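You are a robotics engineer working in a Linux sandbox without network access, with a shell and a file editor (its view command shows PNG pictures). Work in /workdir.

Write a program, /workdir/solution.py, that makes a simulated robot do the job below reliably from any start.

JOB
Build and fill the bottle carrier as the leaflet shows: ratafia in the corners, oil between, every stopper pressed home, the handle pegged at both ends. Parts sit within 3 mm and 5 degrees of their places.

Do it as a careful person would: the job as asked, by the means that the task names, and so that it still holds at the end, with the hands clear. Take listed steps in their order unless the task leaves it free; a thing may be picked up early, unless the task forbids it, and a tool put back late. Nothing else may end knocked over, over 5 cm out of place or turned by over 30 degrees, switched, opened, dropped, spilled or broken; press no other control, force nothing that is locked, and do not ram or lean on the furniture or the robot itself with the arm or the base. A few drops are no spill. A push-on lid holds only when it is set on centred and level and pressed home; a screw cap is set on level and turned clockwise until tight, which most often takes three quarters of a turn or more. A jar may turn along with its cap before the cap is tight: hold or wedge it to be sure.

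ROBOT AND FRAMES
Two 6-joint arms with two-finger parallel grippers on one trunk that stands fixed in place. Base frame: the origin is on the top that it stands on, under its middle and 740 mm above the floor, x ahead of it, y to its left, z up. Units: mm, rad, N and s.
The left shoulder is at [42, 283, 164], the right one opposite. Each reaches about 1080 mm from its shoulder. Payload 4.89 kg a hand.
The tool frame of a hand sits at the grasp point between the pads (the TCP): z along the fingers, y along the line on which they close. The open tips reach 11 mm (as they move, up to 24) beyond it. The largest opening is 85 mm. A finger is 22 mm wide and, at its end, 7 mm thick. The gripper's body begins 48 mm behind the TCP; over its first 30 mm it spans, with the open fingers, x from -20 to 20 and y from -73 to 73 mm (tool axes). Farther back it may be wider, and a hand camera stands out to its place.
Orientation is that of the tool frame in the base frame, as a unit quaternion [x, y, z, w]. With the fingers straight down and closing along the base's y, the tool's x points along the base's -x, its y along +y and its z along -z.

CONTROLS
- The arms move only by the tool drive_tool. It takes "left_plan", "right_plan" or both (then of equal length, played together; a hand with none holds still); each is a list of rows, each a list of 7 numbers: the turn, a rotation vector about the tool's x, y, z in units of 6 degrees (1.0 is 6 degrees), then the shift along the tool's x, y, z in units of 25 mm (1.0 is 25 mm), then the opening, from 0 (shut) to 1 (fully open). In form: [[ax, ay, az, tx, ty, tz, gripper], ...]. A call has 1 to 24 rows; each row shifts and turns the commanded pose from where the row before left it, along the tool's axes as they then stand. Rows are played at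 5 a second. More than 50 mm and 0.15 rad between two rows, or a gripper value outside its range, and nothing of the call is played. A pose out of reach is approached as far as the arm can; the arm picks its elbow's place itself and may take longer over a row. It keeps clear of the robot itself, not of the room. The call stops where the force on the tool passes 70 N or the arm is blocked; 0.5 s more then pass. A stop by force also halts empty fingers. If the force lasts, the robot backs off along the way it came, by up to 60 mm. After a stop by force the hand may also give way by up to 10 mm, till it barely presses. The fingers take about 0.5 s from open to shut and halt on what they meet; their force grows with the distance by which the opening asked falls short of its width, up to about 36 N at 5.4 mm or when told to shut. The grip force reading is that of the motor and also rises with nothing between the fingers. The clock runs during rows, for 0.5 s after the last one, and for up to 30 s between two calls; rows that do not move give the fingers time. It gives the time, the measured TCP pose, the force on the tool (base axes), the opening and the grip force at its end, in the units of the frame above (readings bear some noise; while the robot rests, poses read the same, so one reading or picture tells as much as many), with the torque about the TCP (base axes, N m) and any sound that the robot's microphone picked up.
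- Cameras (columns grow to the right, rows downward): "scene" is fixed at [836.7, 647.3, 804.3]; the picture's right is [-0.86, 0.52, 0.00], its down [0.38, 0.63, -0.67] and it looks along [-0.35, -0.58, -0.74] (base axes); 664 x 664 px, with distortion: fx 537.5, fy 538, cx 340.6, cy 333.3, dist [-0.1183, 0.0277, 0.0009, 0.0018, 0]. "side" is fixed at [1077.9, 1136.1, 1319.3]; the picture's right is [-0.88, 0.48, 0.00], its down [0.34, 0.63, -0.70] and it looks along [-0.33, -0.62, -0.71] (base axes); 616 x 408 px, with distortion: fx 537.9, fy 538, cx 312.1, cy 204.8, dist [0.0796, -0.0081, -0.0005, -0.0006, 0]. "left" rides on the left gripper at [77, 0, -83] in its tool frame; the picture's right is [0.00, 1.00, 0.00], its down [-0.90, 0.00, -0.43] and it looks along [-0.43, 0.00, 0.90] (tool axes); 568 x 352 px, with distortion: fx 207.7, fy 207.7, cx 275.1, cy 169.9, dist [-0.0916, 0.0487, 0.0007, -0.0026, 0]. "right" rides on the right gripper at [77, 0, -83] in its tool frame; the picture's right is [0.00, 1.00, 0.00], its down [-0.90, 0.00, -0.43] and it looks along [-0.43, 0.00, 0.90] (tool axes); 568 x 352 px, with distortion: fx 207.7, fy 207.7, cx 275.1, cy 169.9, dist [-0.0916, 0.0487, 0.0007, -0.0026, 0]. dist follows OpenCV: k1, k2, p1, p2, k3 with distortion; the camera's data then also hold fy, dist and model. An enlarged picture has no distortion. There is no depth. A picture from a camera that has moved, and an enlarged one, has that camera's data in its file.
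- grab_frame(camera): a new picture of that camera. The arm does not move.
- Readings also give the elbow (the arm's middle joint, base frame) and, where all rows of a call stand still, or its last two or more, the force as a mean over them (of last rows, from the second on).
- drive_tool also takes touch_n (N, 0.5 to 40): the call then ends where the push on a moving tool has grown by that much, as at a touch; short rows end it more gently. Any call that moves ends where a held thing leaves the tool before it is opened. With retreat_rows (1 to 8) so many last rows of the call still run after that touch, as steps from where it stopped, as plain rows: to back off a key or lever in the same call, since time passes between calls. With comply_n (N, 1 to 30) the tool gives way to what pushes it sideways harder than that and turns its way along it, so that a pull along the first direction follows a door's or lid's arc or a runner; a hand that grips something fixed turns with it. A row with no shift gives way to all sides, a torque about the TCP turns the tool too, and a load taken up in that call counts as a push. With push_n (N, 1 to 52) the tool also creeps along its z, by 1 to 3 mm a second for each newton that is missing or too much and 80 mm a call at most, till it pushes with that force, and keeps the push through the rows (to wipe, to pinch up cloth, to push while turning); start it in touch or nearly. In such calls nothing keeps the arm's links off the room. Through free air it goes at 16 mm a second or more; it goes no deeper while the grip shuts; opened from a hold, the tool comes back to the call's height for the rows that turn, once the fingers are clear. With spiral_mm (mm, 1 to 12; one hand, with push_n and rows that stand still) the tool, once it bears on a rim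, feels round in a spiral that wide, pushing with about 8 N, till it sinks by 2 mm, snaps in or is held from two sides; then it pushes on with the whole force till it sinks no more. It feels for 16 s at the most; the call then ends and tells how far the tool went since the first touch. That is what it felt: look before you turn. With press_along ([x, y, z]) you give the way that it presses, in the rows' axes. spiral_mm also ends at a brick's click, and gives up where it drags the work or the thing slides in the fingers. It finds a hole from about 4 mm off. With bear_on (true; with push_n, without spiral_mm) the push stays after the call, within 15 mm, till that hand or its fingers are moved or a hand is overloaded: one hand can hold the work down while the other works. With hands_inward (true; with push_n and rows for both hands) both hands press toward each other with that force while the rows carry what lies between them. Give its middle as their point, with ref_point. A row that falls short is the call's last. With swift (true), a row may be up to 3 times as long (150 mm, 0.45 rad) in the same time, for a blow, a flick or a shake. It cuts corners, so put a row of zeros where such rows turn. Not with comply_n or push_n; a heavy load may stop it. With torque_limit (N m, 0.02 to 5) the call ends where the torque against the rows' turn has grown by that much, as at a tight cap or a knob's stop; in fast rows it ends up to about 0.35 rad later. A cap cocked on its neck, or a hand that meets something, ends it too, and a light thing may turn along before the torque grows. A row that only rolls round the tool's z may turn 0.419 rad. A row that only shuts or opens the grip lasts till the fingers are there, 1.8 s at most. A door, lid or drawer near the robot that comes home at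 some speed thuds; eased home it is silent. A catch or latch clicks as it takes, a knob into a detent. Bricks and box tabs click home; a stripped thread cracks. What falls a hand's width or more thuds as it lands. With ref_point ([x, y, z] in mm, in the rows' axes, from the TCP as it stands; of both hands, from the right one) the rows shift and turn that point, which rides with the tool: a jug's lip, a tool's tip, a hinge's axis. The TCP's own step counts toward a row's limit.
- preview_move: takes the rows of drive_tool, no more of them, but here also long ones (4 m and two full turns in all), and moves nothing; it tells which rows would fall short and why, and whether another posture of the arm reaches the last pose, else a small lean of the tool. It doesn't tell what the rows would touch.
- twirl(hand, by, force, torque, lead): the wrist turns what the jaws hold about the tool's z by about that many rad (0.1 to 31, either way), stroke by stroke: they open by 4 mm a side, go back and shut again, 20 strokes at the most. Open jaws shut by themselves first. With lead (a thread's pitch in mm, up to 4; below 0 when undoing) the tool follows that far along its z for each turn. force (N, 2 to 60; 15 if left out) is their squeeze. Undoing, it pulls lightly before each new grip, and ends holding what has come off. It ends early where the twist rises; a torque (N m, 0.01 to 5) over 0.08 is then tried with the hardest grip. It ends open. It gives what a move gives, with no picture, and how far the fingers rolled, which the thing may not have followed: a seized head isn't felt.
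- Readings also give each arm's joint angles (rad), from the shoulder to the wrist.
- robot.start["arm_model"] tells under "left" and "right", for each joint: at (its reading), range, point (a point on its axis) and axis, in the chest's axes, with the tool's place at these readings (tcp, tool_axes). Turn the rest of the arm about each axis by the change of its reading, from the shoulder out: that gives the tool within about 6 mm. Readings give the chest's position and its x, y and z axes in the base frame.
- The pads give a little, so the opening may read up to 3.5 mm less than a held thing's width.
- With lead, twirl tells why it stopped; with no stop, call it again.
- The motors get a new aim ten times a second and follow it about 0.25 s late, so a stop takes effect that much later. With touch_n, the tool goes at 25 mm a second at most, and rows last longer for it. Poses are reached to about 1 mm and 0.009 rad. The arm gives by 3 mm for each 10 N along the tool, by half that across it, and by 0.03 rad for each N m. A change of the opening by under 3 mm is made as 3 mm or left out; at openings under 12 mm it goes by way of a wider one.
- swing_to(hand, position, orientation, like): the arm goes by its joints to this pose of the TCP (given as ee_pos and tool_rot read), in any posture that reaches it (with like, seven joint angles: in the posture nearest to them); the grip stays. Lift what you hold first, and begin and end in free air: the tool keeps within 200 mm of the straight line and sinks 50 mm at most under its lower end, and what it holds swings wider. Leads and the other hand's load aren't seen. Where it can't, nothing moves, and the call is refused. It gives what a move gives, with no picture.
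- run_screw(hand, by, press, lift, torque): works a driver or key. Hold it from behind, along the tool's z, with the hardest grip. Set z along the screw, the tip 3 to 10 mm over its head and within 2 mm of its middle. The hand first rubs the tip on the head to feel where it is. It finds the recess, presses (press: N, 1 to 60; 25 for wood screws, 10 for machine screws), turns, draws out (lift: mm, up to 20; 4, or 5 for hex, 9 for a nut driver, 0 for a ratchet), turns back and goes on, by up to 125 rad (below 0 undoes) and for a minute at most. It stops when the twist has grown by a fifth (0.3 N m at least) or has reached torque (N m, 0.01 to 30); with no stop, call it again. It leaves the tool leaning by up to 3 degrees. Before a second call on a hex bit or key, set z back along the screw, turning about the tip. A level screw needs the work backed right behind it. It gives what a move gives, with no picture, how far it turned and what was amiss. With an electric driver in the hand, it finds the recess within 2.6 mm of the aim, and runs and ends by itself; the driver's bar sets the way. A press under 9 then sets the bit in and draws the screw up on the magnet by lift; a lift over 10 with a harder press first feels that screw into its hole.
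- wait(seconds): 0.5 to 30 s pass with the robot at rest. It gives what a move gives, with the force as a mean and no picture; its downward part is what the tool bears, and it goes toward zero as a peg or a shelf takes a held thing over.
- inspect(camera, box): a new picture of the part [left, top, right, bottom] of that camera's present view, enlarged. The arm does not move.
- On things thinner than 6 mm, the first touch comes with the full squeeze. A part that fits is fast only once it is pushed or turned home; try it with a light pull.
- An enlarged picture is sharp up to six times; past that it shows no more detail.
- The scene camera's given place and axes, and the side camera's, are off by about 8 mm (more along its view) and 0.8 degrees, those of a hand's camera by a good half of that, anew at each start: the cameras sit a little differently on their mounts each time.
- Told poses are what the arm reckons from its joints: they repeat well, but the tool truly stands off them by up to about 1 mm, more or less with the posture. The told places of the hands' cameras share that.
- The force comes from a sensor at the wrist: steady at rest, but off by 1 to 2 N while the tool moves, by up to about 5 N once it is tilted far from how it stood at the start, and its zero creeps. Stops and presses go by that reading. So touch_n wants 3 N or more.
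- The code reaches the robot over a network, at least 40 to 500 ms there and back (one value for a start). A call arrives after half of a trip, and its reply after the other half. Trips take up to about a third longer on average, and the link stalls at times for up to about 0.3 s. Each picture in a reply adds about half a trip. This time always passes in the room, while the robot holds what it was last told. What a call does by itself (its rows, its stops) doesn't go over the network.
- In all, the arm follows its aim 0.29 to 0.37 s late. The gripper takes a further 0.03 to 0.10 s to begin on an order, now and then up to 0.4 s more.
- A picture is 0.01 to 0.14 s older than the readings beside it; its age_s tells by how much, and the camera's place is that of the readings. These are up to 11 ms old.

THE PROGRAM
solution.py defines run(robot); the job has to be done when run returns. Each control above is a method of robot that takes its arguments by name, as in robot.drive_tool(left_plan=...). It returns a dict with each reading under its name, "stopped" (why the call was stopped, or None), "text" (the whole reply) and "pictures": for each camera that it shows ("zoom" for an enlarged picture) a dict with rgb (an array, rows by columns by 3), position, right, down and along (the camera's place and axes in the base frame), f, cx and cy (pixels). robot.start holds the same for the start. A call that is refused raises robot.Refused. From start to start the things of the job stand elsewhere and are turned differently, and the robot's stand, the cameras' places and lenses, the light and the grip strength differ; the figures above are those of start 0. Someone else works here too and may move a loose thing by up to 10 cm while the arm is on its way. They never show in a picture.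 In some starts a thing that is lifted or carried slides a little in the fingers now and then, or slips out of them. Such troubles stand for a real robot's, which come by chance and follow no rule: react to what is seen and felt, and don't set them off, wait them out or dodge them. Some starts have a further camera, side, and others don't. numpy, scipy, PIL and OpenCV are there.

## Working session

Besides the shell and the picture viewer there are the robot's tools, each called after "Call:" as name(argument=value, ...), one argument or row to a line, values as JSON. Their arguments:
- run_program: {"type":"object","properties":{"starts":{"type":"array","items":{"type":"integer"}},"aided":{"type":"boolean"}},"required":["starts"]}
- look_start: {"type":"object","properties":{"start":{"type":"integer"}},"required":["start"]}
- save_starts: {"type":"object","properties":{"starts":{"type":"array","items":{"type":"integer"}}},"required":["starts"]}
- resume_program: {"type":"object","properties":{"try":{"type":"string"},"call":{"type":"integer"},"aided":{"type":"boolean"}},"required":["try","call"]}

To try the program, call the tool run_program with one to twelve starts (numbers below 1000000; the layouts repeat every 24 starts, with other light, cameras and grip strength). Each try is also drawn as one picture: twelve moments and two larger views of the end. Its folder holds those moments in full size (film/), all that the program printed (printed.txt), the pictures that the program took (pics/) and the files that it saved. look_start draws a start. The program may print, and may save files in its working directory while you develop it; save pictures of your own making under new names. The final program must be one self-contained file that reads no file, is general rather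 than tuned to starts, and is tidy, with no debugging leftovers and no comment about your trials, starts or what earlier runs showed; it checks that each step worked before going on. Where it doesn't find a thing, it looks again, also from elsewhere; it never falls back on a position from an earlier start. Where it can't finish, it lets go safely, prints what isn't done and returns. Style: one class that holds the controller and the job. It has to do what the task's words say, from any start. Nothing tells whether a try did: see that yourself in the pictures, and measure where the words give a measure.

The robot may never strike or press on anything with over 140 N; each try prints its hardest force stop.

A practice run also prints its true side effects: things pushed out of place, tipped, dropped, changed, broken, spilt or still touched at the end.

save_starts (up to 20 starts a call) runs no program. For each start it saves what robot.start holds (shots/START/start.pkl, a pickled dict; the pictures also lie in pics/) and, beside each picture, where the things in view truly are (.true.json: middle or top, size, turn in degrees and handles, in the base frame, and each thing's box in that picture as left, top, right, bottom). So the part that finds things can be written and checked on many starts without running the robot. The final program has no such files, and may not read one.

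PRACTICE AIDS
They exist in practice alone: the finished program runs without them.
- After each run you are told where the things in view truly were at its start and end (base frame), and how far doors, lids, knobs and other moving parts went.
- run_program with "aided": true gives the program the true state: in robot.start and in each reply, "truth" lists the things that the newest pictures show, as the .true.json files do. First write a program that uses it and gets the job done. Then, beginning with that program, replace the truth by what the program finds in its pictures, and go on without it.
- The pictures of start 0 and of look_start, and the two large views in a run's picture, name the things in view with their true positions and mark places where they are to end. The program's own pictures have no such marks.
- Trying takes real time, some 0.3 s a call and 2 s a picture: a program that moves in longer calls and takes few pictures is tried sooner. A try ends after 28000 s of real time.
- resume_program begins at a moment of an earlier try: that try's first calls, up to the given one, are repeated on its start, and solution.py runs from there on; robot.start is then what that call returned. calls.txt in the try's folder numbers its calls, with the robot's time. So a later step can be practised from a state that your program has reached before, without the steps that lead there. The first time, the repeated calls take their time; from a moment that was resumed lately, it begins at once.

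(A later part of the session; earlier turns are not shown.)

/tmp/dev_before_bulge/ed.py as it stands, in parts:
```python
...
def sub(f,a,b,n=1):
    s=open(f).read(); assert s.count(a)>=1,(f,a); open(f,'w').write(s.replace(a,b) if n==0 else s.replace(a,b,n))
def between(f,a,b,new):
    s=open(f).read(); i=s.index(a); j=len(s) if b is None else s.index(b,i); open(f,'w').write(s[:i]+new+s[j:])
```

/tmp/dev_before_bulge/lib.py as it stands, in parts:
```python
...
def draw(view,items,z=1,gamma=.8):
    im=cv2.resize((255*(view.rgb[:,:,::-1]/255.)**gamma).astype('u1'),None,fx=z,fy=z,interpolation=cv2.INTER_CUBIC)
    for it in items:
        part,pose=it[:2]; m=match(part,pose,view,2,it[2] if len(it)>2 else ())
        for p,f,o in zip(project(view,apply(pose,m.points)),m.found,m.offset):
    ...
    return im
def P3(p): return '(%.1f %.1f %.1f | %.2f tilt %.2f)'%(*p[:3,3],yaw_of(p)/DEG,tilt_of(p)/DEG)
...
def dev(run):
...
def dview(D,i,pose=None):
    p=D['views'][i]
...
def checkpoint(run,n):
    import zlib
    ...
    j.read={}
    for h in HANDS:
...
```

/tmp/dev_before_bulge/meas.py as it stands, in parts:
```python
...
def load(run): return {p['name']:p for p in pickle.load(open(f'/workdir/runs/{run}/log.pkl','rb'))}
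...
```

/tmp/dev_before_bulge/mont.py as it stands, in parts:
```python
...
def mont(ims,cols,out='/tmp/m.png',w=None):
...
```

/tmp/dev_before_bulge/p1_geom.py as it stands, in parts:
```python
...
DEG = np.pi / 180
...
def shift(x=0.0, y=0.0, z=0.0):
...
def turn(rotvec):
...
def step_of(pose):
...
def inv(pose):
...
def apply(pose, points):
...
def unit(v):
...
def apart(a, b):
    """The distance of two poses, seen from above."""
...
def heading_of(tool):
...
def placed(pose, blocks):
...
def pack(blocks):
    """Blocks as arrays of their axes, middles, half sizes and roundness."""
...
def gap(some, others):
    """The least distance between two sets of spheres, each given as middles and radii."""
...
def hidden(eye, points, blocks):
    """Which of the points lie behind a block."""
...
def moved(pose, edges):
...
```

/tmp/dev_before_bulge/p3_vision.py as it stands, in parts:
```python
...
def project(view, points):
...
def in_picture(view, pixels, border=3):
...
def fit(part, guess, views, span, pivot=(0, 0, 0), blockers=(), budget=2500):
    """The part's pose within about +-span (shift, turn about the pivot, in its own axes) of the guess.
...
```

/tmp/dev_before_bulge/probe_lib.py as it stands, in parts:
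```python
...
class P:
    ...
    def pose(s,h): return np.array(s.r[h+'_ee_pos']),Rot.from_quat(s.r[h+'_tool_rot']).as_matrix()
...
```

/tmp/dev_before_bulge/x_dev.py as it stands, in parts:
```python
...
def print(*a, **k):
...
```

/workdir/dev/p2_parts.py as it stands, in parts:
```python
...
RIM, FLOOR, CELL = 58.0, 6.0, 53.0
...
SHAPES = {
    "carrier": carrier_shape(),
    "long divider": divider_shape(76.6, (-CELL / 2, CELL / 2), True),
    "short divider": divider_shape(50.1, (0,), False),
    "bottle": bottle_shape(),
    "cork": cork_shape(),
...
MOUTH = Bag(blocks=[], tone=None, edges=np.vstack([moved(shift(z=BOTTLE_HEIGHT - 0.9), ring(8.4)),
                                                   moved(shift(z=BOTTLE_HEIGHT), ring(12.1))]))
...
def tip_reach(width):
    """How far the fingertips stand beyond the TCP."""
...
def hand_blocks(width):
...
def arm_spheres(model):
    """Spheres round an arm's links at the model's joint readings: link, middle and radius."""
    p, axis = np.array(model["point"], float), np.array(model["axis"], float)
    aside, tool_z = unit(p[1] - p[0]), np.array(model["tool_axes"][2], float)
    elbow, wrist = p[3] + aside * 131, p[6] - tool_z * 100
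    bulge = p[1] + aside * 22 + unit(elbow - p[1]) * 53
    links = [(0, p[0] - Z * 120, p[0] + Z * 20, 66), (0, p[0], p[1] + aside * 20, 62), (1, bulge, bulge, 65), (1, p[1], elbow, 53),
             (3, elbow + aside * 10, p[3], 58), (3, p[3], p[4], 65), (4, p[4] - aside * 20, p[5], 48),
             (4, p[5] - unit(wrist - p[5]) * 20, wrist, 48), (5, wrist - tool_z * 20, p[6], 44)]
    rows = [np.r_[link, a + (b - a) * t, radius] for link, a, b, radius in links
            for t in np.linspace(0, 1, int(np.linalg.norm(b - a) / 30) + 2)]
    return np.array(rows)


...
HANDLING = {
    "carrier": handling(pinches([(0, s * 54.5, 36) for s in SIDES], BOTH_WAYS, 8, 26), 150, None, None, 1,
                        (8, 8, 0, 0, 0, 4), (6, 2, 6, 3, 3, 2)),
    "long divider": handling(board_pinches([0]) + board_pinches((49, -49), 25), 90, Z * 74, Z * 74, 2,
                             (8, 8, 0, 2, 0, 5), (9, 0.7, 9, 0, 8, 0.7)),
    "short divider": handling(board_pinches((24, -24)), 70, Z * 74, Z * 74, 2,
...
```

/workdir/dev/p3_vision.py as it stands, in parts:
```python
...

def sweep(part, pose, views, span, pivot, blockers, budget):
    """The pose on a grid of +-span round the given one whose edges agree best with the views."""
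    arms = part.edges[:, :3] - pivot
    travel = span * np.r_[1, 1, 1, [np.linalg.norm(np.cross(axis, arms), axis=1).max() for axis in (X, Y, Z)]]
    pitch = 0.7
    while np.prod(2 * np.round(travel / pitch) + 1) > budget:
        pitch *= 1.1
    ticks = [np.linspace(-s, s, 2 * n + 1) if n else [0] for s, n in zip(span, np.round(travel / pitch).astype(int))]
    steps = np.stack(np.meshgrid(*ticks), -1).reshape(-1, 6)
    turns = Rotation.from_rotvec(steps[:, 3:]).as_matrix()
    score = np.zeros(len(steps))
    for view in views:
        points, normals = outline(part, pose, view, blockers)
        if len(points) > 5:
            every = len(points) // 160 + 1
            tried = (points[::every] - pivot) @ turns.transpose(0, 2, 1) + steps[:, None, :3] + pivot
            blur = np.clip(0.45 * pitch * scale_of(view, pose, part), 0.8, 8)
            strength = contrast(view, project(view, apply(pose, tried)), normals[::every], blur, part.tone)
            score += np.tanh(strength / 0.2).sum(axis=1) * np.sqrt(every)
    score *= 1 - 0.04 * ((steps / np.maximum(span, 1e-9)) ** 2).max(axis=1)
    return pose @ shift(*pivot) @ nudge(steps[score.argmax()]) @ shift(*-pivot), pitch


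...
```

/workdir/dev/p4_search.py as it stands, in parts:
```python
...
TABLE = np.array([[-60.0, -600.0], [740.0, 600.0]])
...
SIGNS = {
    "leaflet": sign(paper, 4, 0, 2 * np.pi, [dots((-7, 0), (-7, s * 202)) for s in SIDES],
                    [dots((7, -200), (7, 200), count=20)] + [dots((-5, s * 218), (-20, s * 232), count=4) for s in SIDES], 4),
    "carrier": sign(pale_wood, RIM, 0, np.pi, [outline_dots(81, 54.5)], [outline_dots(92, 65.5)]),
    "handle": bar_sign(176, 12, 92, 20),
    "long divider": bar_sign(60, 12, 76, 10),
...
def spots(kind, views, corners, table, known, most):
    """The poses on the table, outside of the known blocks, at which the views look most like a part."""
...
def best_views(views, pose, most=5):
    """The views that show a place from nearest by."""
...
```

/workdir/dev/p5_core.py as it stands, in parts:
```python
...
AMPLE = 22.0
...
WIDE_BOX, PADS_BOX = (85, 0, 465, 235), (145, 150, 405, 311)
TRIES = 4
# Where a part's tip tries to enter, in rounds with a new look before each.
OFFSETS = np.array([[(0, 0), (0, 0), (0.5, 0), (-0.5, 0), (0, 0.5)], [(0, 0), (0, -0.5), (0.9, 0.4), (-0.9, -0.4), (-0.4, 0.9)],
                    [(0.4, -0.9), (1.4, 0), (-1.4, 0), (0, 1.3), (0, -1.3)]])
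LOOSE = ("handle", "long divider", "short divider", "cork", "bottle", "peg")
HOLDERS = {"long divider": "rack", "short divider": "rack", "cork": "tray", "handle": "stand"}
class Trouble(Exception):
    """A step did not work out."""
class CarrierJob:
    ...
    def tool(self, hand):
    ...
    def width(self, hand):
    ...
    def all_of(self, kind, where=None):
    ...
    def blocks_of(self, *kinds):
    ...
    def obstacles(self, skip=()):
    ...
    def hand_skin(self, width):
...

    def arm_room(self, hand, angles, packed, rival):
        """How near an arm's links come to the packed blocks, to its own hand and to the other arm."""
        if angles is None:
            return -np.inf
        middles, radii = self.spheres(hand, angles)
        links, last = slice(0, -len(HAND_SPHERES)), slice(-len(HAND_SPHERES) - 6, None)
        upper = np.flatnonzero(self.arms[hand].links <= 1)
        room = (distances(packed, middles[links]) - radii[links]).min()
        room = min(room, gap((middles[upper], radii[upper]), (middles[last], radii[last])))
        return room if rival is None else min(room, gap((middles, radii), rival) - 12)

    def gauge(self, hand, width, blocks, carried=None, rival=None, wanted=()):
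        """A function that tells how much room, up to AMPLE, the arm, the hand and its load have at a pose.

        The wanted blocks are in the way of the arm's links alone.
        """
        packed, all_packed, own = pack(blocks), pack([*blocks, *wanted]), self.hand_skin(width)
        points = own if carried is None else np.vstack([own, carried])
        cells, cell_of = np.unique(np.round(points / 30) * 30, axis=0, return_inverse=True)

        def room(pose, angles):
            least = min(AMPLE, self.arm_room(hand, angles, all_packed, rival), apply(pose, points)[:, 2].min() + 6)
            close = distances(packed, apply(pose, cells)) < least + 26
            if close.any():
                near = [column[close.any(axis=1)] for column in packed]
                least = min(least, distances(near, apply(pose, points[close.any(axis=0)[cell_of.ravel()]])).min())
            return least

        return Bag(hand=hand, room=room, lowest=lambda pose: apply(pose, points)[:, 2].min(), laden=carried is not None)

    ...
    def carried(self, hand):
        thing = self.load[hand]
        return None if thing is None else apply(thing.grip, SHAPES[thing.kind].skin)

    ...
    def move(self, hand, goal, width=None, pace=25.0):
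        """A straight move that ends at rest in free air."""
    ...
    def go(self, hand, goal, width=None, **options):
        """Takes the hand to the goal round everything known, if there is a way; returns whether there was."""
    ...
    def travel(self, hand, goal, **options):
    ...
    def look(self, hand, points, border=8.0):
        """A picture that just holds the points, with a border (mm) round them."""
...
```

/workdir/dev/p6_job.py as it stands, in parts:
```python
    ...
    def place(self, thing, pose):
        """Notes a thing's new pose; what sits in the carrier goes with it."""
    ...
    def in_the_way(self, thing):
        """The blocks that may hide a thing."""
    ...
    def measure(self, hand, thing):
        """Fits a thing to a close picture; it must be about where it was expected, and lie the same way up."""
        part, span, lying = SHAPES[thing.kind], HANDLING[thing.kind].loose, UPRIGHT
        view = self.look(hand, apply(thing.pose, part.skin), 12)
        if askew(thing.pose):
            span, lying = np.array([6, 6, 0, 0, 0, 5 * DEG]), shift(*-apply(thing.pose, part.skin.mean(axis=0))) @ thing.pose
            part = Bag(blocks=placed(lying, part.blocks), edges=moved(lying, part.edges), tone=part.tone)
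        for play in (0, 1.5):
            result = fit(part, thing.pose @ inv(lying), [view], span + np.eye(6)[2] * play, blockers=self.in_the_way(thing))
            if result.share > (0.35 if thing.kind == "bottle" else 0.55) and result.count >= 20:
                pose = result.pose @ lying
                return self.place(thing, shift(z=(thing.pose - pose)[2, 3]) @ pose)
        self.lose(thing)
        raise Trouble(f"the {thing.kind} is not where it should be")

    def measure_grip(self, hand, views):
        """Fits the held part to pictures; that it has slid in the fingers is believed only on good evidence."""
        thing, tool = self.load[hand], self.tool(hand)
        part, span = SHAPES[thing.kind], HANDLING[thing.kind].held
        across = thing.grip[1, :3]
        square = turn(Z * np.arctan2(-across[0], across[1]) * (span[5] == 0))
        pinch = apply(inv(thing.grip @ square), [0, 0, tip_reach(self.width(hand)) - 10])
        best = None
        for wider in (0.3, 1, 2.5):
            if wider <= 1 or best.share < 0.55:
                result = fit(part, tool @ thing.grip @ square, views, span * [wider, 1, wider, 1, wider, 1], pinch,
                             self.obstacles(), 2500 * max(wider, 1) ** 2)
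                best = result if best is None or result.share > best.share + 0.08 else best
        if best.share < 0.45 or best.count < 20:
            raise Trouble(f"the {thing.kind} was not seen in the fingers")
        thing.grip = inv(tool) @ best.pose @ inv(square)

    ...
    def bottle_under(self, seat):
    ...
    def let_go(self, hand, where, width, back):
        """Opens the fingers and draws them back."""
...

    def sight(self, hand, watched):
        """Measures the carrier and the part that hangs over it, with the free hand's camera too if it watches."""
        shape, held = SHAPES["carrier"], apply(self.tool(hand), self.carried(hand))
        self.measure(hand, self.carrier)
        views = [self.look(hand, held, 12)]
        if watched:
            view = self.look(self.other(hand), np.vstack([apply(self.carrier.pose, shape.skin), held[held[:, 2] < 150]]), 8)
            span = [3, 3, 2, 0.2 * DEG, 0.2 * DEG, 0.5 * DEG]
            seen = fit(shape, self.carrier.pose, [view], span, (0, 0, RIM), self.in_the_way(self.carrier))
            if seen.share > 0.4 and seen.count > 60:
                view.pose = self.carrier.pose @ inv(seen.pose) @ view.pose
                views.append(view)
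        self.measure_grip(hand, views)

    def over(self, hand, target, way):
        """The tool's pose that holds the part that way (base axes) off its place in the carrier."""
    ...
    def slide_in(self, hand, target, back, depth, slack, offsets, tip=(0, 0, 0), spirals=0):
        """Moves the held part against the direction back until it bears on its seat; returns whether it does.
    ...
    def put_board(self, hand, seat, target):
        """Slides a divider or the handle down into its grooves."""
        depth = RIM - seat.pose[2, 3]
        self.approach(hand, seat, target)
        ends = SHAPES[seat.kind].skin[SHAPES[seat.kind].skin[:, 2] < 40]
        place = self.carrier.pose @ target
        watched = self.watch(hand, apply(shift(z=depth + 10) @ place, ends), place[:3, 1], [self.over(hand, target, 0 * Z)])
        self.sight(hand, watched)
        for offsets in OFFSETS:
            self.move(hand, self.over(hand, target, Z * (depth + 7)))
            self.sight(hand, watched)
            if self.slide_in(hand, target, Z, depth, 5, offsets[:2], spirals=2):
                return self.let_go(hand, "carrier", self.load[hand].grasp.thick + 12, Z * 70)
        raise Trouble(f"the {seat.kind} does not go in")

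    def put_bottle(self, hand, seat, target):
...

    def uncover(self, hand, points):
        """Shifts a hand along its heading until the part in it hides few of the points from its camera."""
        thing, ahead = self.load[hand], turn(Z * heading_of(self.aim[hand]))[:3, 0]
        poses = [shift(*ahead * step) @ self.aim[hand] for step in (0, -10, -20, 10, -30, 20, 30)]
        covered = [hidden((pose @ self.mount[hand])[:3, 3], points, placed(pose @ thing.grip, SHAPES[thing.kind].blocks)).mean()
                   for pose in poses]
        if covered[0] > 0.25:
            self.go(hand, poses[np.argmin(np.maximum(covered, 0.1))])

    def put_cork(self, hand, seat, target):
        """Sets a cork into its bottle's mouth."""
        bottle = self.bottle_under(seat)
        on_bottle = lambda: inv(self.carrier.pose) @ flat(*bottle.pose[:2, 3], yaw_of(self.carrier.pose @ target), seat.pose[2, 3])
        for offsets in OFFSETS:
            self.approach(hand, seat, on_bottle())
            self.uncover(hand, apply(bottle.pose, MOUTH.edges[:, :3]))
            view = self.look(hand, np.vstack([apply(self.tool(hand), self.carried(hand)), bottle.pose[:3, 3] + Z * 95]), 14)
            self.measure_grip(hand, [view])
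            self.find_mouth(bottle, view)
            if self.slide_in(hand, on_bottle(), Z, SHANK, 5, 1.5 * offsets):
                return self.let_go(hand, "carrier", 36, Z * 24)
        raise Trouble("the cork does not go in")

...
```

```bash
cd /workdir; rm -rf /tmp/dev_before_048; cp -r dev /tmp/dev_before_048; cat dev/ed.py; python3 - <<'E'
exec(open('/workdir/dev/ed.py').read())
# A: in-hand search in the pads' axes
sub(p3,'''def sweep(part,''','''def reframed(part, pose):
    """A part as it is at a pose, for a fit in other axes than its own."""
    return Bag(blocks=placed(pose, part.blocks), edges=moved(pose, part.edges), tone=part.tone)


def sweep(part,''')
sub(p6,'''            part = Bag(blocks=placed(lying, part.blocks), edges=moved(lying, part.edges), tone=part.tone)
''','')
sub(p6,'''            result = fit(part, thing.pose @ inv(lying), [view], span + np.eye(6)[2] * play, blockers=self.in_the_way(thing))
''','''            result = fit(reframed(part, lying), thing.pose @ inv(lying), [view], span + np.eye(6)[2] * play,
                         blockers=self.in_the_way(thing))
''')
between(p6,'''        part, span = SHAPES[thing.kind], HANDLING[thing.kind].held
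''','''        best = None
''','''        across = thing.grip[1, :3] * np.copysign(1, thing.grip[1, 1])
        square = turn(unit(np.cross(Y, across)) * np.arccos(min(across[1], 1)))
        part, span = reframed(SHAPES[thing.kind], inv(square)), HANDLING[thing.kind].held
        pinch = apply(inv(thing.grip @ square), [0, 0, tip_reach(self.width(hand)) - 10])
''')
# B: arm model
sub(p2,'''    bulge = p[1] + aside * 22 + unit(elbow - p[1]) * 53
    links = [(0, p[0] - Z * 120, p[0] + Z * 20, 66), (0, p[0], p[1] + aside * 20, 62), (1, bulge, bulge, 65), (1, p[1], elbow, 53),
''','''    up = unit(elbow - p[1])
    bulge, heel = p[1] + aside * 22 + up * 53, p[1] - up * 43 + np.cross(axis[1], up) * 41
    links = [(0, p[0] - Z * 120, p[0] + Z * 20, 66), (0, p[0], p[1] + aside * 20, 62), (1, bulge, bulge, 65),
             (1, heel - aside * 29, heel + aside * 29, 25), (1, p[1], elbow, 53),
''')
E
grep -n "best = None" -B8 -A12 dev/p6_job.py | head -40
```

```text
p1,p2,p3,p4,p5,p6=('/workdir/dev/'+n for n in ('p1_geom.py','p2_parts.py','p3_vision.py','p4_search.py','p5_core.py','p6_job.py'))
def sub(f,a,b,n=1):
    s=open(f).read(); assert s.count(a)>=1,(f,a); open(f,'w').write(s.replace(a,b) if n==0 else s.replace(a,b,n))
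def between(f,a,b,new):
    s=open(f).read(); i=s.index(a); j=len(s) if b is None else s.index(b,i); open(f,'w').write(s[:i]+new+s[j:])
151-
152-    def measure_grip(self, hand, views):
153-        """Fits the held part to pictures; that it has slid in the fingers is believed only on good evidence."""
154-        thing, tool = self.load[hand], self.tool(hand)
155-        across = thing.grip[1, :3] * np.copysign(1, thing.grip[1, 1])
156-        square = turn(unit(np.cross(Y, across)) * np.arccos(min(across[1], 1)))
157-        part, span = reframed(SHAPES[thing.kind], inv(square)), HANDLING[thing.kind].held
158-        pinch = apply(inv(thing.grip @ square), [0, 0, tip_reach(self.width(hand)) - 10])
159:        best = None
160-        for wider in (0.3, 1, 2.5):
161-            if wider <= 1 or best.share < 0.55:
162-                result = fit(part, tool @ thing.grip @ square, views, span * [wider, 1, wider, 1, wider, 1], pinch,
163-                             self.obstacles(), 2500 * max(wider, 1) ** 2)
164-                best = result if best is None or result.share > best.share + 0.08 else best
165-        if best.share < 0.45 or best.count < 20:
166-            raise Trouble(f"the {thing.kind} was not seen in the fingers")
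167-        thing.grip = inv(tool) @ best.pose @ inv(square)
168-
169-    # ------------------------------------------------------------ taking
170-
171-    def planning_gauge(self, hand, width, skip, carried=None, wanted=()):
```

```bash
cd /workdir; python3 - <<'E'
exec(open('/workdir/dev/ed.py').read())
sub(p5,'''    def arm_room(self, hand, angles, packed, rival):
        """How near an arm's links come to the packed blocks, to its own hand and to the other arm."""''','''    def arm_room(self, hand, angles, packed, rival, held=NOTHING):
        """How near an arm's links come to the packed blocks, to its own hand and the held points, and to the other arm."""''')
sub(p5,'''        room = min(room, gap((middles[upper], radii[upper]), (middles[last], radii[last])))
''','''        own = np.vstack([middles[last], held]), np.r_[radii[last], np.zeros(len(held))]
        room = min(room, gap((middles[upper], radii[upper]), own))
''')
sub(p5,'def gauge(self, hand, width, blocks, carried=None, rival=None, wanted=()):','def gauge(self, hand, width, blocks, carried=NOTHING, rival=None, wanted=()):')
sub(p5,'''        packed, all_packed, own = pack(blocks), pack([*blocks, *wanted]), self.hand_skin(width)
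        points = own if carried is None else np.vstack([own, carried])
''','''        packed, all_packed, points = pack(blocks), pack([*blocks, *wanted]), np.vstack([self.hand_skin(width), carried])
''')
sub(p5,'''            least = min(AMPLE, self.arm_room(hand, angles, all_packed, rival), apply(pose, points)[:, 2].min() + 6)
''','''            least = min(AMPLE, self.arm_room(hand, angles, all_packed, rival, apply(pose, carried)), lowest(pose) + 6)
''')
sub(p5,'''        cells, cell_of = np.unique(np.round(points / 30) * 30, axis=0, return_inverse=True)
''','''        cells, cell_of = np.unique(np.round(points / 30) * 30, axis=0, return_inverse=True)
        lowest = lambda pose: apply(pose, points)[:, 2].min()
''')
sub(p5,'lowest=lambda pose: apply(pose, points)[:, 2].min(), laden=carried is not None)','lowest=lowest, laden=len(carried) > 0)')
sub(p5,'return None if thing is None else apply(thing.grip','return NOTHING if thing is None else apply(thing.grip')
sub(p5,'TRIES = 4\n','TRIES = 4\nNOTHING = np.zeros((0, 3))\n')
sub(p6,'skip, carried=None, wanted=()','skip, carried=NOTHING, wanted=()')
# C: uncover
between(p6,'    def uncover(self','    def put_cork(self','')
sub(p6,'''    def sight(self, hand, watched):
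        """Measures the carrier and the part that hangs over it, with the free hand's camera too if it watches."""
        shape, held = SHAPES["carrier"], apply(self.tool(hand), self.carried(hand))
        self.measure(hand, self.carrier)
''','''    def uncover(self, hand, points, blocks, most, stride):
        """Shifts a hand along its heading if the blocks that ride on it hide more than that share of the points."""
        ahead = turn(Z * heading_of(self.aim[hand]))[:3, 0]
        poses = [shift(*ahead * step * stride) @ self.aim[hand] for step in (0, -1, -2, 1, -3, 2, 3)]
        covered = [hidden(self.mount[hand][:3, 3], apply(inv(pose), points), blocks).mean() for pose in poses]
        for k in np.argsort(np.maximum(covered, most - 0.15), kind="stable") if covered[0] > most else ():
            if k == 0 or self.go(hand, poses[k]):
                return

    def measure_carrier(self, hand):
        """Measures the carrier past the part in the hand."""
        thing, edges = self.load[hand], SHAPES["carrier"].edges
        blocks = hand_blocks(self.width(hand)) + placed(thing.grip, SHAPES[thing.kind].blocks)
        self.uncover(hand, apply(self.carrier.pose, edges[edges[:, 2] > RIM - 1, :3]), blocks, 0.7, 30)
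        self.measure(hand, self.carrier)

    def sight(self, hand, watched):
        """Measures the carrier and the part that hangs over it, with the free hand's camera too if it watches."""
        self.measure_carrier(hand)
        shape, held = SHAPES["carrier"], apply(self.tool(hand), self.carried(hand))
''')
sub(p6,'''            self.measure(hand, self.carrier)
            self.travel(hand, off(way.entry), touch_n=7)''','''            self.measure_carrier(hand)
            self.travel(hand, off(way.entry), touch_n=7)''')
sub(p6,'''        bottle = self.bottle_under(seat)
        on_bottle''','''        bottle, cork = self.bottle_under(seat), self.load[hand]
        on_bottle''')
sub(p6,'''            self.uncover(hand, apply(bottle.pose, MOUTH.edges[:, :3]))
''','''            self.uncover(hand, apply(bottle.pose, MOUTH.edges[:, :3]), placed(cork.grip, SHAPES["cork"].blocks), 0.25, 10)
''')
E
cat > /tmp/q3.py <<'E'
exec(open('/workdir/dev/lib.py').read())
import re
rows=[]
for f in sorted(glob.glob('/workdir/runs/039*/log.txt')+glob.glob('/workdir/runs/047*/log.txt')):
    run=f.split('/')[-2]; D=dev(run); L=open(f).read()
    for m in re.finditer(r'fit(\d+) carrier \[(\d+)\] sh ([\d.]+) n (\d+)',L):
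        k,n=int(m[1]),int(m[4]); F=D['fits'][k]; v=D['views'][int(m[2])]
        if n<230:
            e=SHAPES['carrier'].edges; pts=apply(F['guess'],e[e[:,2]>RIM-1,:3]); eye=F['views'][0][1][:3,3]
            own=[b for b in v['blockers']][:11]+[b for b in F['blockers'] if np.linalg.norm(b[0][:3,3]-v['tool'][:3,3])<130 and b[0][2,3]>135]
            rows.append((n,float(m[3]),hidden(eye,pts,own).mean().round(2),run,k))
for r in sorted(rows)[:45]: print(r)
E
python3 /tmp/q3.py
```

```text
(14, 1.0, np.float64(0.97), '047_start97', 68)
(14, 1.0, np.float64(0.97), '047_start97', 69)
(16, 1.0, np.float64(0.97), '047_start97', 74)
(16, 1.0, np.float64(0.97), '047_start97', 75)
(17, 1.0, np.float64(0.97), '047_start97', 70)
(17, 1.0, np.float64(0.97), '047_start97', 71)
(18, 1.0, np.float64(0.97), '047_start97', 79)
(19, 1.0, np.float64(0.97), '047_start97', 78)
(95, 0.83, np.float64(0.6), '047_start66', 91)
(114, 0.79, np.float64(0.54), '047_start66', 96)
(124, 0.36, np.float64(0.29), '047_start68', 11)
(128, 0.37, np.float64(0.29), '047_start68', 12)
(134, 0.82, np.float64(0.51), '047_start66', 92)
(142, 0.93, np.float64(0.0), '039_start120', 85)
(155, 0.82, np.float64(0.07), '039_start120', 82)
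(167, 0.88, np.float64(0.48), '039_start45', 94)
(183, 0.91, np.float64(0.56), '039_start135', 95)
(185, 0.94, np.float64(0.06), '039_start120', 62)
(188, 0.94, np.float64(0.44), '047_start68', 136)
(189, 0.91, np.float64(0.47), '039_start45', 90)
(190, 0.76, np.float64(0.4), '039_start45', 59)
(190, 0.86, np.float64(0.4), '047_start67', 62)
(191, 0.95, np.float64(0.45), '047_start67', 99)
(191, 0.97, np.float64(0.46), '039_start43', 97)
(192, 0.63, np.float64(0.0), '039_start60', 94)
(193, 0.61, np.float64(0.0), '039_start60', 90)
(196, 0.97, np.float64(0.53), '047_start69', 93)
(199, 0.92, np.float64(0.46), '039_start135', 91)
(201, 0.95, np.float64(0.46), '039_start47', 93)
(201, 0.96, np.float64(0.46), '039_start43', 93)
(202, 0.86, np.float64(0.42), '047_start68', 132)
(204, 0.65, np.float64(0.0), '047_start71', 104)
(204, 0.74, np.float64(0.49), '039_start120', 131)
(204, 0.94, np.float64(0.45), '047_start67', 95)
(205, 0.96, np.float64(0.48), '047_start69', 89)
(205, 0.99, np.float64(0.45), '039_start46', 93)
(206, 0.71, np.float64(0.49), '039_start44', 108)
(206, 0.97, np.float64(0.44), '039_start60', 93)
(207, 0.64, np.float64(0.0), '047_start71', 100)
(207, 0.89, np.float64(0.53), '047_start69', 1)
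(207, 0.97, np.float64(0.4), '039_start43', 60)
(209, 0.93, np.float64(0.55), '047_start69', 5)
(211, 0.87, np.float64(0.41), '047_start68', 147)
(212, 0.8, np.float64(0.51), '047_start67', 111)
(212, 0.82, np.float64(0.42), '047_start159', 54)
```

```bash
cd /workdir; python3 - <<'E'
import glob,re,collections
st=collections.defaultdict(list)
for f in sorted(glob.glob('/workdir/runs/03[3-9]*/log.txt')+glob.glob('/workdir/runs/04[0-7]*/log.txt')):
    L=open(f).read().split('\n')
    for i,l in enumerate(L):
        m=re.search(r' fit(\d+) ([a-z ]+) \[(\d+)\] sh ([\d.]+) n (\d+) d \[(\S+) (\S+)',l)
        if m and 'TRACE' not in l:
            bad=any('not where' in x or 'not seen' in x for x in L[i+1:i+4])
            st[m[2]].append((float(m[4]),int(m[5]),round(max(abs(float(m[6])),abs(float(m[7]))),1),'B' if bad else '',f.split('/')[-2][:3]+'_'+f.split('start')[1].split('/')[0]+':'+m[1]))
for k in st: print(k,len(st[k]),' '.join('%.2f/%d/%s%s(%s)'%x for x in sorted(st[k]) if x[0]<0.66 and (x[0]>0.42 or not x[3]))[:1500])
E
```

```text
carrier 1132 0.49/232/0.1B(041_4:23) 0.50/221/0.6B(041_4:28) 0.52/228/0.9(041_4:19) 0.54/183/0.7(033_49:70) 0.57/278/1.9(037_42:19) 0.58/224/1.5(036_73:59) 0.59/198/0.9(033_49:67) 0.60/292/0.5(037_42:23) 0.61/193/0.9(039_60:90) 0.62/68/0.7(033_48:73) 0.63/192/1.0(039_60:94) 0.63/205/0.9(036_73:100) 0.64/207/1.0(047_71:100) 0.64/222/0.2(037_42:65) 0.64/239/4.9(037_42:96) 0.65/204/0.9(047_71:104) 0.65/215/0.9(036_73:96)
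long divider 40 
short divider 76 
bottle 637 0.41/67/1.4(036_29:63) 0.45/91/1.0B(033_49:25) 0.49/49/0.0(047_144:37) 0.49/99/0.0B(033_48:23) 0.50/72/1.3(039_120:35) 0.51/84/1.7(036_29:62) 0.52/51/0.3(047_144:38) 0.52/92/1.8(036_28:42) 0.53/91/0.1(036_29:61) 0.53/94/0.1(039_120:63) 0.53/94/3.7(037_96:63) 0.53/108/0.9(033_49:38) 0.54/92/2.7(033_56:42) 0.54/110/0.9(033_49:35) 0.56/59/0.4(033_49:43) 0.56/73/0.3(033_50:26) 0.56/100/2.7(047_144:55) 0.57/76/0.5(033_49:17) 0.57/100/1.8(037_40:60) 0.57/101/0.1(039_120:79) 0.57/112/0.9(033_50:32) 0.57/115/1.1(033_58:32) 0.58/116/0.7(033_58:38) 0.58/117/1.3(033_49:29) 0.58/118/0.9(033_58:41) 0.59/98/1.4(033_56:46) 0.59/103/0.2(039_120:78) 0.59/104/1.5(037_40:48) 0.59/105/2.5(039_120:52) 0.59/106/2.5(036_87:32) 0.59/118/0.6(033_58:35) 0.59/119/0.7(033_48:24) 0.59/119/3.6(033_56:33) 0.59/120/0.7(033_56:30) 0.60/86/0.3(039_43:59) 0.60/86/1.3(047_67:61) 0.60/87/0.5(033_50:38) 0.60/106/1.5(047_97:48) 0.60/107/1.1(037_42:50) 0.60/107/1.8(047_69:60) 0.60/120/0.6(033_49:26) 0.60/121/0.1(033_63:26) 0.60/121/1.1(033_63:35) 0.60/122/0.8(033_50:35) 0.61/65/0.3(033_50:42) 0.61/88/0.5(033_49:41) 0.61/88/1.2(047_144:35) 0.61/101/4.3(033_56:44) 0.61/109/2.3(047_69:48) 0.61/118/1.0(033_50:23) 0.61/122/1.4(033_49:32) 0.61/123/0.4(033_48:30) 0.61/124/1.5(033_63:29) 0.62/83/1.0(033_49:16) 0.62/109/0.6(039_120:70) 0.62/111/1.1(039_120:84) 0.62/124/0.4(033_48:33) 0.63/67/0.2(033_49:45) 0.63/84/0.8(036_87:53) 0.63/104/1.6(033_56:38) 0.63/106/2.1(033_56:48) 0.63/110/0.3(039_120:69) 0.63/110/0.6(039_120:72
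cork 551 
other 448 0.59/23/0.8(037_38:101) 0.60/25/0.0(039_44:106) 0.61/17/1.0B(037_96:81) 0.62/25/0.3(037_42:109) 0.63/27/0.1(033_50:78) 0.64/25/0.4(033_58:76) 0.64/27/0.1(033_63:72) 0.65/31/0.3(036_28:106) 0.65/59/0.1(033_63:55)
handle 46 
peg 272 0.48/22/0.0(047_69:111) 0.64/29/0.1(033_58:81)
```

```bash
cd /workdir; python3 - <<'E'
exec(open('/workdir/dev/ed.py').read())
sub(p6,'''result.share > (0.35 if thing.kind == "bottle" else 0.55) and''','''result.share > {"bottle": 0.35, "carrier": 0.45}.get(thing.kind, 0.55) and''')
sub(p6,'''        for offsets in OFFSETS:
            self.move(hand, self.over(hand, target, Z * (depth + 7)))
            self.sight(hand, watched)
            if self.slide_in(hand, target, Z, depth, 5, offsets[:2], spirals=2):
                return self.let_go(hand, "carrier", self.load[hand].grasp.thick + 12, Z * 70)
        raise Trouble(f"the {seat.kind} does not go in")
''','''        for offset in OFFSETS[0]:
            self.move(hand, self.over(hand, target, Z * (depth + 7)))
            self.sight(hand, watched)
            if self.slide_in(hand, target, Z, depth, 5, [offset], spirals=2):
                self.let_go(hand, "carrier", board.grasp.thick + 12, Z * 70)
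                return self.confirm(hand, board, target)
        raise Trouble(f"the {seat.kind} does not go in")

    def confirm(self, hand, thing, target):
        """Looks whether a part that was let go sits in its place."""
        part, thing.pose = SHAPES[thing.kind], self.carrier.pose @ target
        view = self.look(hand, apply(thing.pose, part.skin), 12)
        result = fit(part, thing.pose, [view], [2, 2, 2, 2 * DEG, 0, 2 * DEG], blockers=self.in_the_way(thing))
        if result.share < 0.3:
            self.things = [t for t in self.things if t is not thing]
            thing.where = "table"
            raise Trouble(f"the {thing.kind} did not stay in its place")
''')
sub(p6,'''        depth = RIM - seat.pose[2, 3]
        self.approach''','''        board, depth = self.load[hand], RIM - seat.pose[2, 3]
        self.approach''')
E
cat > /tmp/q4.py <<'E'
exec(open('/workdir/dev/lib.py').read())
# re-run the in-hand handle fits of start 68 in the pads' axes
D=dev('047_start68'); ims=[]
for k in (109,113):
    F=D['fits'][k]; views=[dview(D,i,p) for i,p in F['views']]; tool=views[0].tool
    if k==109: grip=inv(tool)@F['guess']
    across=grip[1,:3]*np.copysign(1,grip[1,1]); square=turn(unit(np.cross(Y,across))*np.arccos(min(across[1],1)))
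    part,span=reframed(SHAPES['handle'],inv(square)),HANDLING['handle'].held
    pinch=apply(inv(grip@square),[0,0,tip_reach(17.6)-10]); best=None
    for wider in (0.3,1,2.5):
        t=time.time(); r=fit(part,tool@grip@square,views,span*[wider,1,wider,1,wider,1],pinch,F['blockers'],2500*max(wider,1)**2)
        d=step_of(shift(*-pinch)@inv(tool@grip@square)@r.pose@shift(*pinch))
        print(k,wider,round(r.share,2),r.count,d[:3].round(1),(d[3:]/DEG).round(1),P3(r.pose@inv(square)),round(time.time()-t,1))
        best=r if best is None or r.share>best.share+.08 else best
    grip=inv(tool)@best.pose@inv(square)
    ims+=[draw(v,[(SHAPES['handle'],best.pose@inv(square),F['blockers'])],1.4) for v in views]
mont(ims,2)
E
OMP_NUM_THREADS=1 python3 /tmp/q4.py
```

```text
109 0.3 0.72 241 [-1.1 -0.4 -0.2] [ 3.9 -0.4 -0. ] (429.9 -15.9 80.2 | -92.85 tilt 3.62) 0.3
109 1 0.89 325 [-0.2  0.3 -9.9] [ 5.2  0.1 -0.4] (430.6 -15.9 71.3 | -93.40 tilt 4.94) 0.2
109 2.5 0.88 326 [ -0.1   0.3 -10.6] [ 5.3  0.2 -0.4] (430.7 -15.9 70.7 | -93.45 tilt 5.06) 0.6
113 0.3 0.89 322 [-0.1  0.  -0.4] [ 0.4 -0.2 -0.1] (423.1 -15.8 58.0 | -93.39 tilt 2.16) 0.2
113 1 0.89 319 [-0.1  0.  -0.4] [ 0.4 -0.2 -0.1] (423.1 -15.8 57.9 | -93.40 tilt 2.16) 0.2
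113 2.5 0.89 320 [-0.1  0.  -0.4] [ 0.4 -0.2 -0.1] (423.0 -15.8 57.9 | -93.40 tilt 2.16) 0.5
```

```bash
cd /workdir; cat > /tmp/q5.py <<'E'
exec(open('/workdir/dev/lib.py').read())
D=dev('047_start144'); ims=[]
c=np.array([448,242,37.])
for i in range(73,97):
    v=dview(D,i); p=project(v,c)
    if in_picture(v,p,10):
        x,y=p.astype(int); im=np.pad(v.rgb,((70,70),(70,70),(0,0)))[y:y+140,x:x+140,::-1]
        im=cv2.resize((255*(im/255.)**.8).astype('u1'),None,fx=2.2,fy=2.2,interpolation=cv2.INTER_CUBIC); cv2.putText(im,str(i),(4,14),0,.5,(0,255,255)); ims.append(im)
mont(ims[:15],5)
E
OMP_NUM_THREADS=1 python3 /tmp/q5.py; grep STOCK runs/047_start144/log.txt | tail -2 | cut -c1-600
```

```text
 987.6 #424 STOCK False leafle(280.9 88.2 0.0|5.9 t0.0) carrie(437.0 8.4 0.0|119.7 t0.0) handle(413.2 440.3 12.0|1.5 t0.0) cork(364.0 313.5 6.0|0.0 t0.0) cork(412.8 316.1 6.0|0.0 t0.0) cork(367.4 217.3 6.0|0.0 t0.0) cork(414.3 218.2 6.0|0.0 t0.0) cork(366.0 265.7 6.0|0.0 t0.0) cork(482.3 243.2 6.0|0.0 t0.0) peg(562.6 122.8 9.0|-76.3 t0.0) peg(639.5 13.7 9.0|90.2 t0.0)
1053.4 #450 STOCK False leafle(280.8 87.9 0.0|5.9 t0.0) carrie(437.1 8.3 0.0|119.7 t0.0) handle(413.2 440.5 12.0|1.6 t0.0) cork(363.5 313.9 6.0|0.0 t0.0) cork(414.6 218.2 6.0|0.0 t0.0) cork(412.7 316.1 6.0|0.0 t0.0) cork(367.3 217.4 6.0|0.0 t0.0) cork(365.5 264.9 6.0|0.0 t0.0) cork(482.4 243.2 6.0|0.0 t0.0) peg(639.7 13.6 9.0|88.7 t0.0) peg(562.9 122.9 9.0|-76.9 t0.0)
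```

View /tmp/m.png

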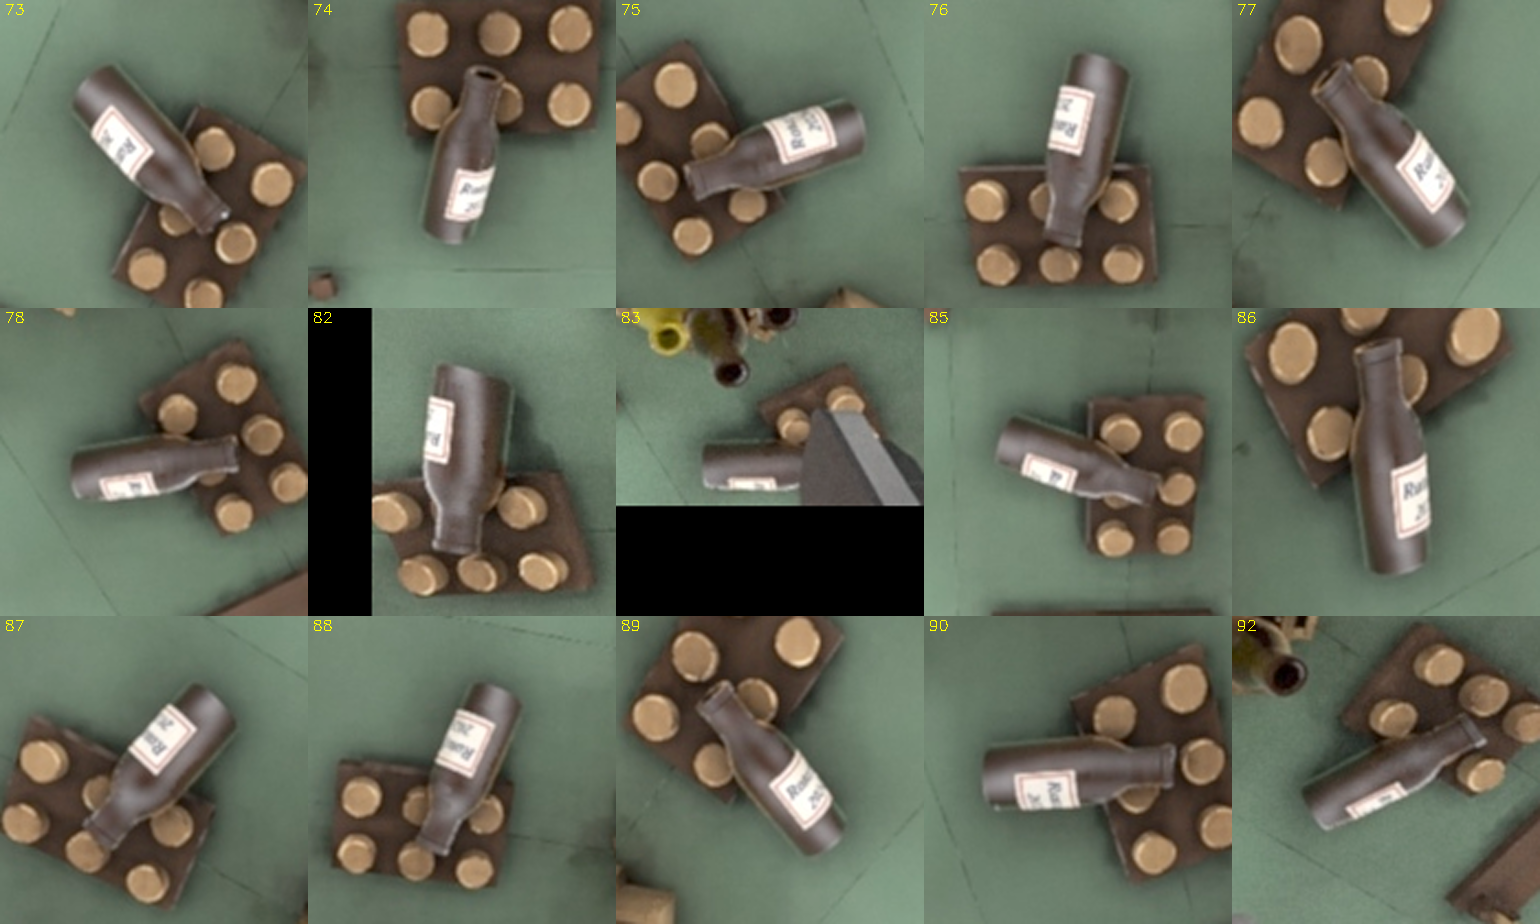

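```bash
cd /workdir; cat > /tmp/q6.py <<'E'
exec(open('/workdir/dev/lib.py').read())
def merits(kind,views,table,known,most):
    found=[]
    for pose, score in spots(kind, views, TABLE, table, known, most + 3):
        seen_in = best_views(views, pose)
        if seen_in:
            spin = 4 * DEG * (SIGNS[kind].period > 0) * (1 + 2 * (kind == "peg"))
            result = fit(SHAPES[kind], pose, seen_in, [6, 6, 0, 0, 0, spin], blockers=known, budget=600)
            found.append((score * (result.share * result.count / (result.count + 50 * result.share + 1)) ** 2, result.pose))
    return sorted(found,key=lambda f:-f[0])
def survey_ids(D,first):
    ids=[first]
    while len(ids)<12:
        ids.append(ids[-1]+1)
    return ids
for run,first,n,ck in (('047_start144',73,12,292),('047_start144',73,24,292),('047_start66',None,12,170),('047_start67',None,12,151),('047_start68',None,12,312),('047_start159',None,12,109)):
    D=dev(run); j=checkpoint(run,ck)
    if first is None: first=min(i for i,v in D['views'].items() if v['call']>ck)
    views=[dview(D,i) for i in range(first,first+n)]
    for v in views: v.blockers+=j.blocks_of('leaflet')
    print(run,n)
    for kind in LOOSE:
        old=j.all_of(kind,'table')
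        known=j.obstacles(skip=old+j.all_of(HOLDERS.get(kind)))
        print('  ',kind,len(old),' '.join('%.2f%s'%(m,'' if any(apart(p,t.pose)<10 for t in old) else '*') for m,p in merits(kind,views,j.table,known,max(len(old),1))))
E
OMP_NUM_THREADS=1 python3 /tmp/q6.py
```

```text
047_start144 12
   handle 1 0.71 0.01*
   long divider 0 0.01*
   short divider 0 0.03* 0.00* 0.00*
   cork 6 0.50 0.50 0.47 0.46 0.39 0.02* 0.01* 0.00*
   bottle 0 0.02*
   peg 2 0.52 0.49 0.07* 0.07* 0.02*
047_start144 24
   handle 1 0.76 0.00*
   long divider 0 0.03* 0.01* 0.00*
   short divider 0 0.02* 0.00* 0.00*
   cork 6 0.47 0.46 0.45 0.40 0.35 0.14* 0.01* 0.00*
   bottle 0 0.02* 0.01*
   peg 2 0.54 0.45 0.08* 0.07* 0.00*
047_start66 12
   handle 1 0.43 0.05* 0.05* 0.01*
   long divider 0 
   short divider 0 
   cork 6 0.58 0.50 0.49 0.44 0.43 0.39 0.07*
   bottle 3 1.01 0.84 0.69 0.63* 0.02*
   peg 2 0.54 0.41 0.10* 0.05* 0.02*
047_start67 12
   handle 1 0.80 0.01*
   long divider 0 
   short divider 0 
   cork 6 0.67 0.63 0.60 0.57 0.55 0.53 0.03*
   bottle 5 0.99 0.96 0.91 0.88* 0.74 0.52 0.03* 0.03*
   peg 2 0.54 0.25 0.05* 0.01* 0.01*
047_start68 12
   handle 1 0.77 0.01* 0.01* 0.00*
   long divider 0 0.02* 0.02* 0.01*
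   short divider 0 0.06* 0.05* 0.02* 0.01*
   cork 6 0.62 0.56 0.55 0.50 0.46 0.44 0.03* 0.02* 0.02*
   bottle 0 0.69*
   peg 2 0.56 0.49 0.10* 0.03* 0.01*
047_start159 12
   handle 1 0.84 0.00* 0.00* 0.00*
   long divider 0 0.07* 0.04* 0.03*
   short divider 1 0.52* 0.42 0.11* 0.01*
   cork 6 0.53 0.53 0.52 0.51 0.50 0.50 0.01*
   bottle 6 0.86 0.79 0.64 0.62 0.44 0.40 0.01* 0.01* 0.01*
   peg 2 0.35 0.10* 0.02* 0.00*
```

```bash
cd /workdir; tail -32 runs/038_start87/solution.py | cut -c1-220; ls dev/*.py; cat /tmp/t6.py; cat /tmp/t9.py
```

```text
    for kind in ("long divider", "short divider", "cork", "cork", "cork", "cork", "peg", "peg", "bottle", "bottle", "handle"):
        try:
            things = [t for t in s.all_of(kind, "table")]
            hold = next(filter(s.can_fetch, s.holds(things[:3], HANDS, PEG_PINCHES if kind == "peg" else None)), None)
            if hold is None: continue
            s.pick(hold); hand = hold.hand
            h = rng.choice([0, 40, 110]); s.rise(hand, h)
            if rng.random() < 0.5 and h > 100:
                way = unit((s.carrier.pose - s.aim[hand])[:3, 3] * [1, 1, 0]) * 70
                s.go(hand, shift(*way) @ s.aim[hand])
            _say('DROP', kind, h, _P(s.tool(hand) @ hold.thing.grip))
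            s.load[hand] = None; s.things = [t for t in s.things if t is not hold.thing]
            s.set_jaws(hand, hold.grasp.opening); s.rise(hand, 80)
            _say('HEARD', s.read.get('heard'))
        except Trouble as e:
            _say('PRINT', e); s.lift_hands()
    s.lift_hands()
    _say('FINAL SCAN')
    truth = {}
    old = CarrierJob.call
    def call(s, *a, **k):
        r = old(s, *a, **k)
        tr = r.get('truth') or []
        for t in (tr['things'] if isinstance(tr, dict) else tr): truth[t['name'], tuple(np.round(np.array(t['centre']) / 5))] = t
        return r
    CarrierJob.call = call
    s.scan([(430, 265, h) for h in (120, 0, -120)] + [(440, 130, h) for h in (-179, -60, 60)])
    x = np.clip(s.carrier.pose[0, 3] + 70, 270, 540)
    s.scan([(x, 110, h) for h in (90, -30, -150)] + [(x, 260, h) for h in (-170, -50, 70)])
    for t in truth.values(): _say('TRUTH', t['name'], t['centre'], t['yaw'], t['tilt'])
CarrierJob.build = _drop_build
CarrierJob.undone = lambda s: []
dev/ed.py
dev/lay.py
dev/lib.py
dev/meas.py
dev/mont.py
dev/p1_geom.py
dev/p2_parts.py
dev/p3_vision.py
dev/p4_search.py
dev/p5_core.py
dev/p6_job.py
dev/probe_lib.py
dev/res.py
dev/shares.py
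dev/show.py
dev/sim.py
dev/worlds.py
dev/x_collect.py
dev/x_dev.py
dev/x_drop.py
exec(open('/workdir/dev/lib.py').read())
D=dev(sys.argv[1]); ims=[]
for k in map(int,sys.argv[2:]):
    f=D['fits'][k]
    for i,pose in f["views"][::max(1,len(f["views"])-1)][:2]:
        v=dview(D,i,pose); ims.append(draw(v,[(SHAPES[f['kind']],f['pose'],f['blockers'])],1))
        e=evidence(f['kind'],v,D['table'],f['blockers']); ims.append(cv2.cvtColor(((e+1)*127).astype('u1'),cv2.COLOR_GRAY2BGR))
mont(ims,4)
exec(open('/workdir/dev/lib.py').read())
cases=[('044_start87',0,'handle 288,-422,100 up'),('044_start87',1,'handle'),('044_start87',5,'cork lying 370,-367'),('044_start87',6,'cork lying 182,-312'),('044_start87',7,'none'),
('042_start4',0,'long 355,-246,32 t39'),('042_start4',4,'cork up 430,80'),('040_start72',0,'flat short'),('041_start4',0,'handle 419,365,100'),('041_start4',4,'long 355,-246,32 t39'),('041_start4',5,'short 392,-281 t8'),('041_start4',10,'cork 428,197,21'),('041_start4',11,'cork 430,245,21'),('041_start4',12,'cork 430,80'),('041_start4',36,'long on end 420,-211'),('041_start4',13,'none')]
if len(sys.argv)>1: cases=[cases[int(a)] for a in sys.argv[1:]]
Ds={}
for run,k,note in cases:
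    D=Ds[run]=Ds.get(run) or dev(run); f=D['fits'][k]; vs=[dview(D,i,p) for i,p in f['views']]
    t=time.time(); r=trace(f['kind'],vs,D['table'],f['blockers'],f['cloud']); sk=SHAPES[f['kind']].skin
    print(run,k,len(vs),'%-24s'%note,'->',np.round(apply(r.pose,(sk.min(0)+sk.max(0))/2),0),'z',np.round(r.pose[:3,2],2),'xz %.2f'%r.pose[2,0],'sh %.2f mer %.2f low %.1f  %.0fs'%(r.share,r.merit,apply(r.pose,sk)[:,2].min(),time.time()-t),flush=True)
```

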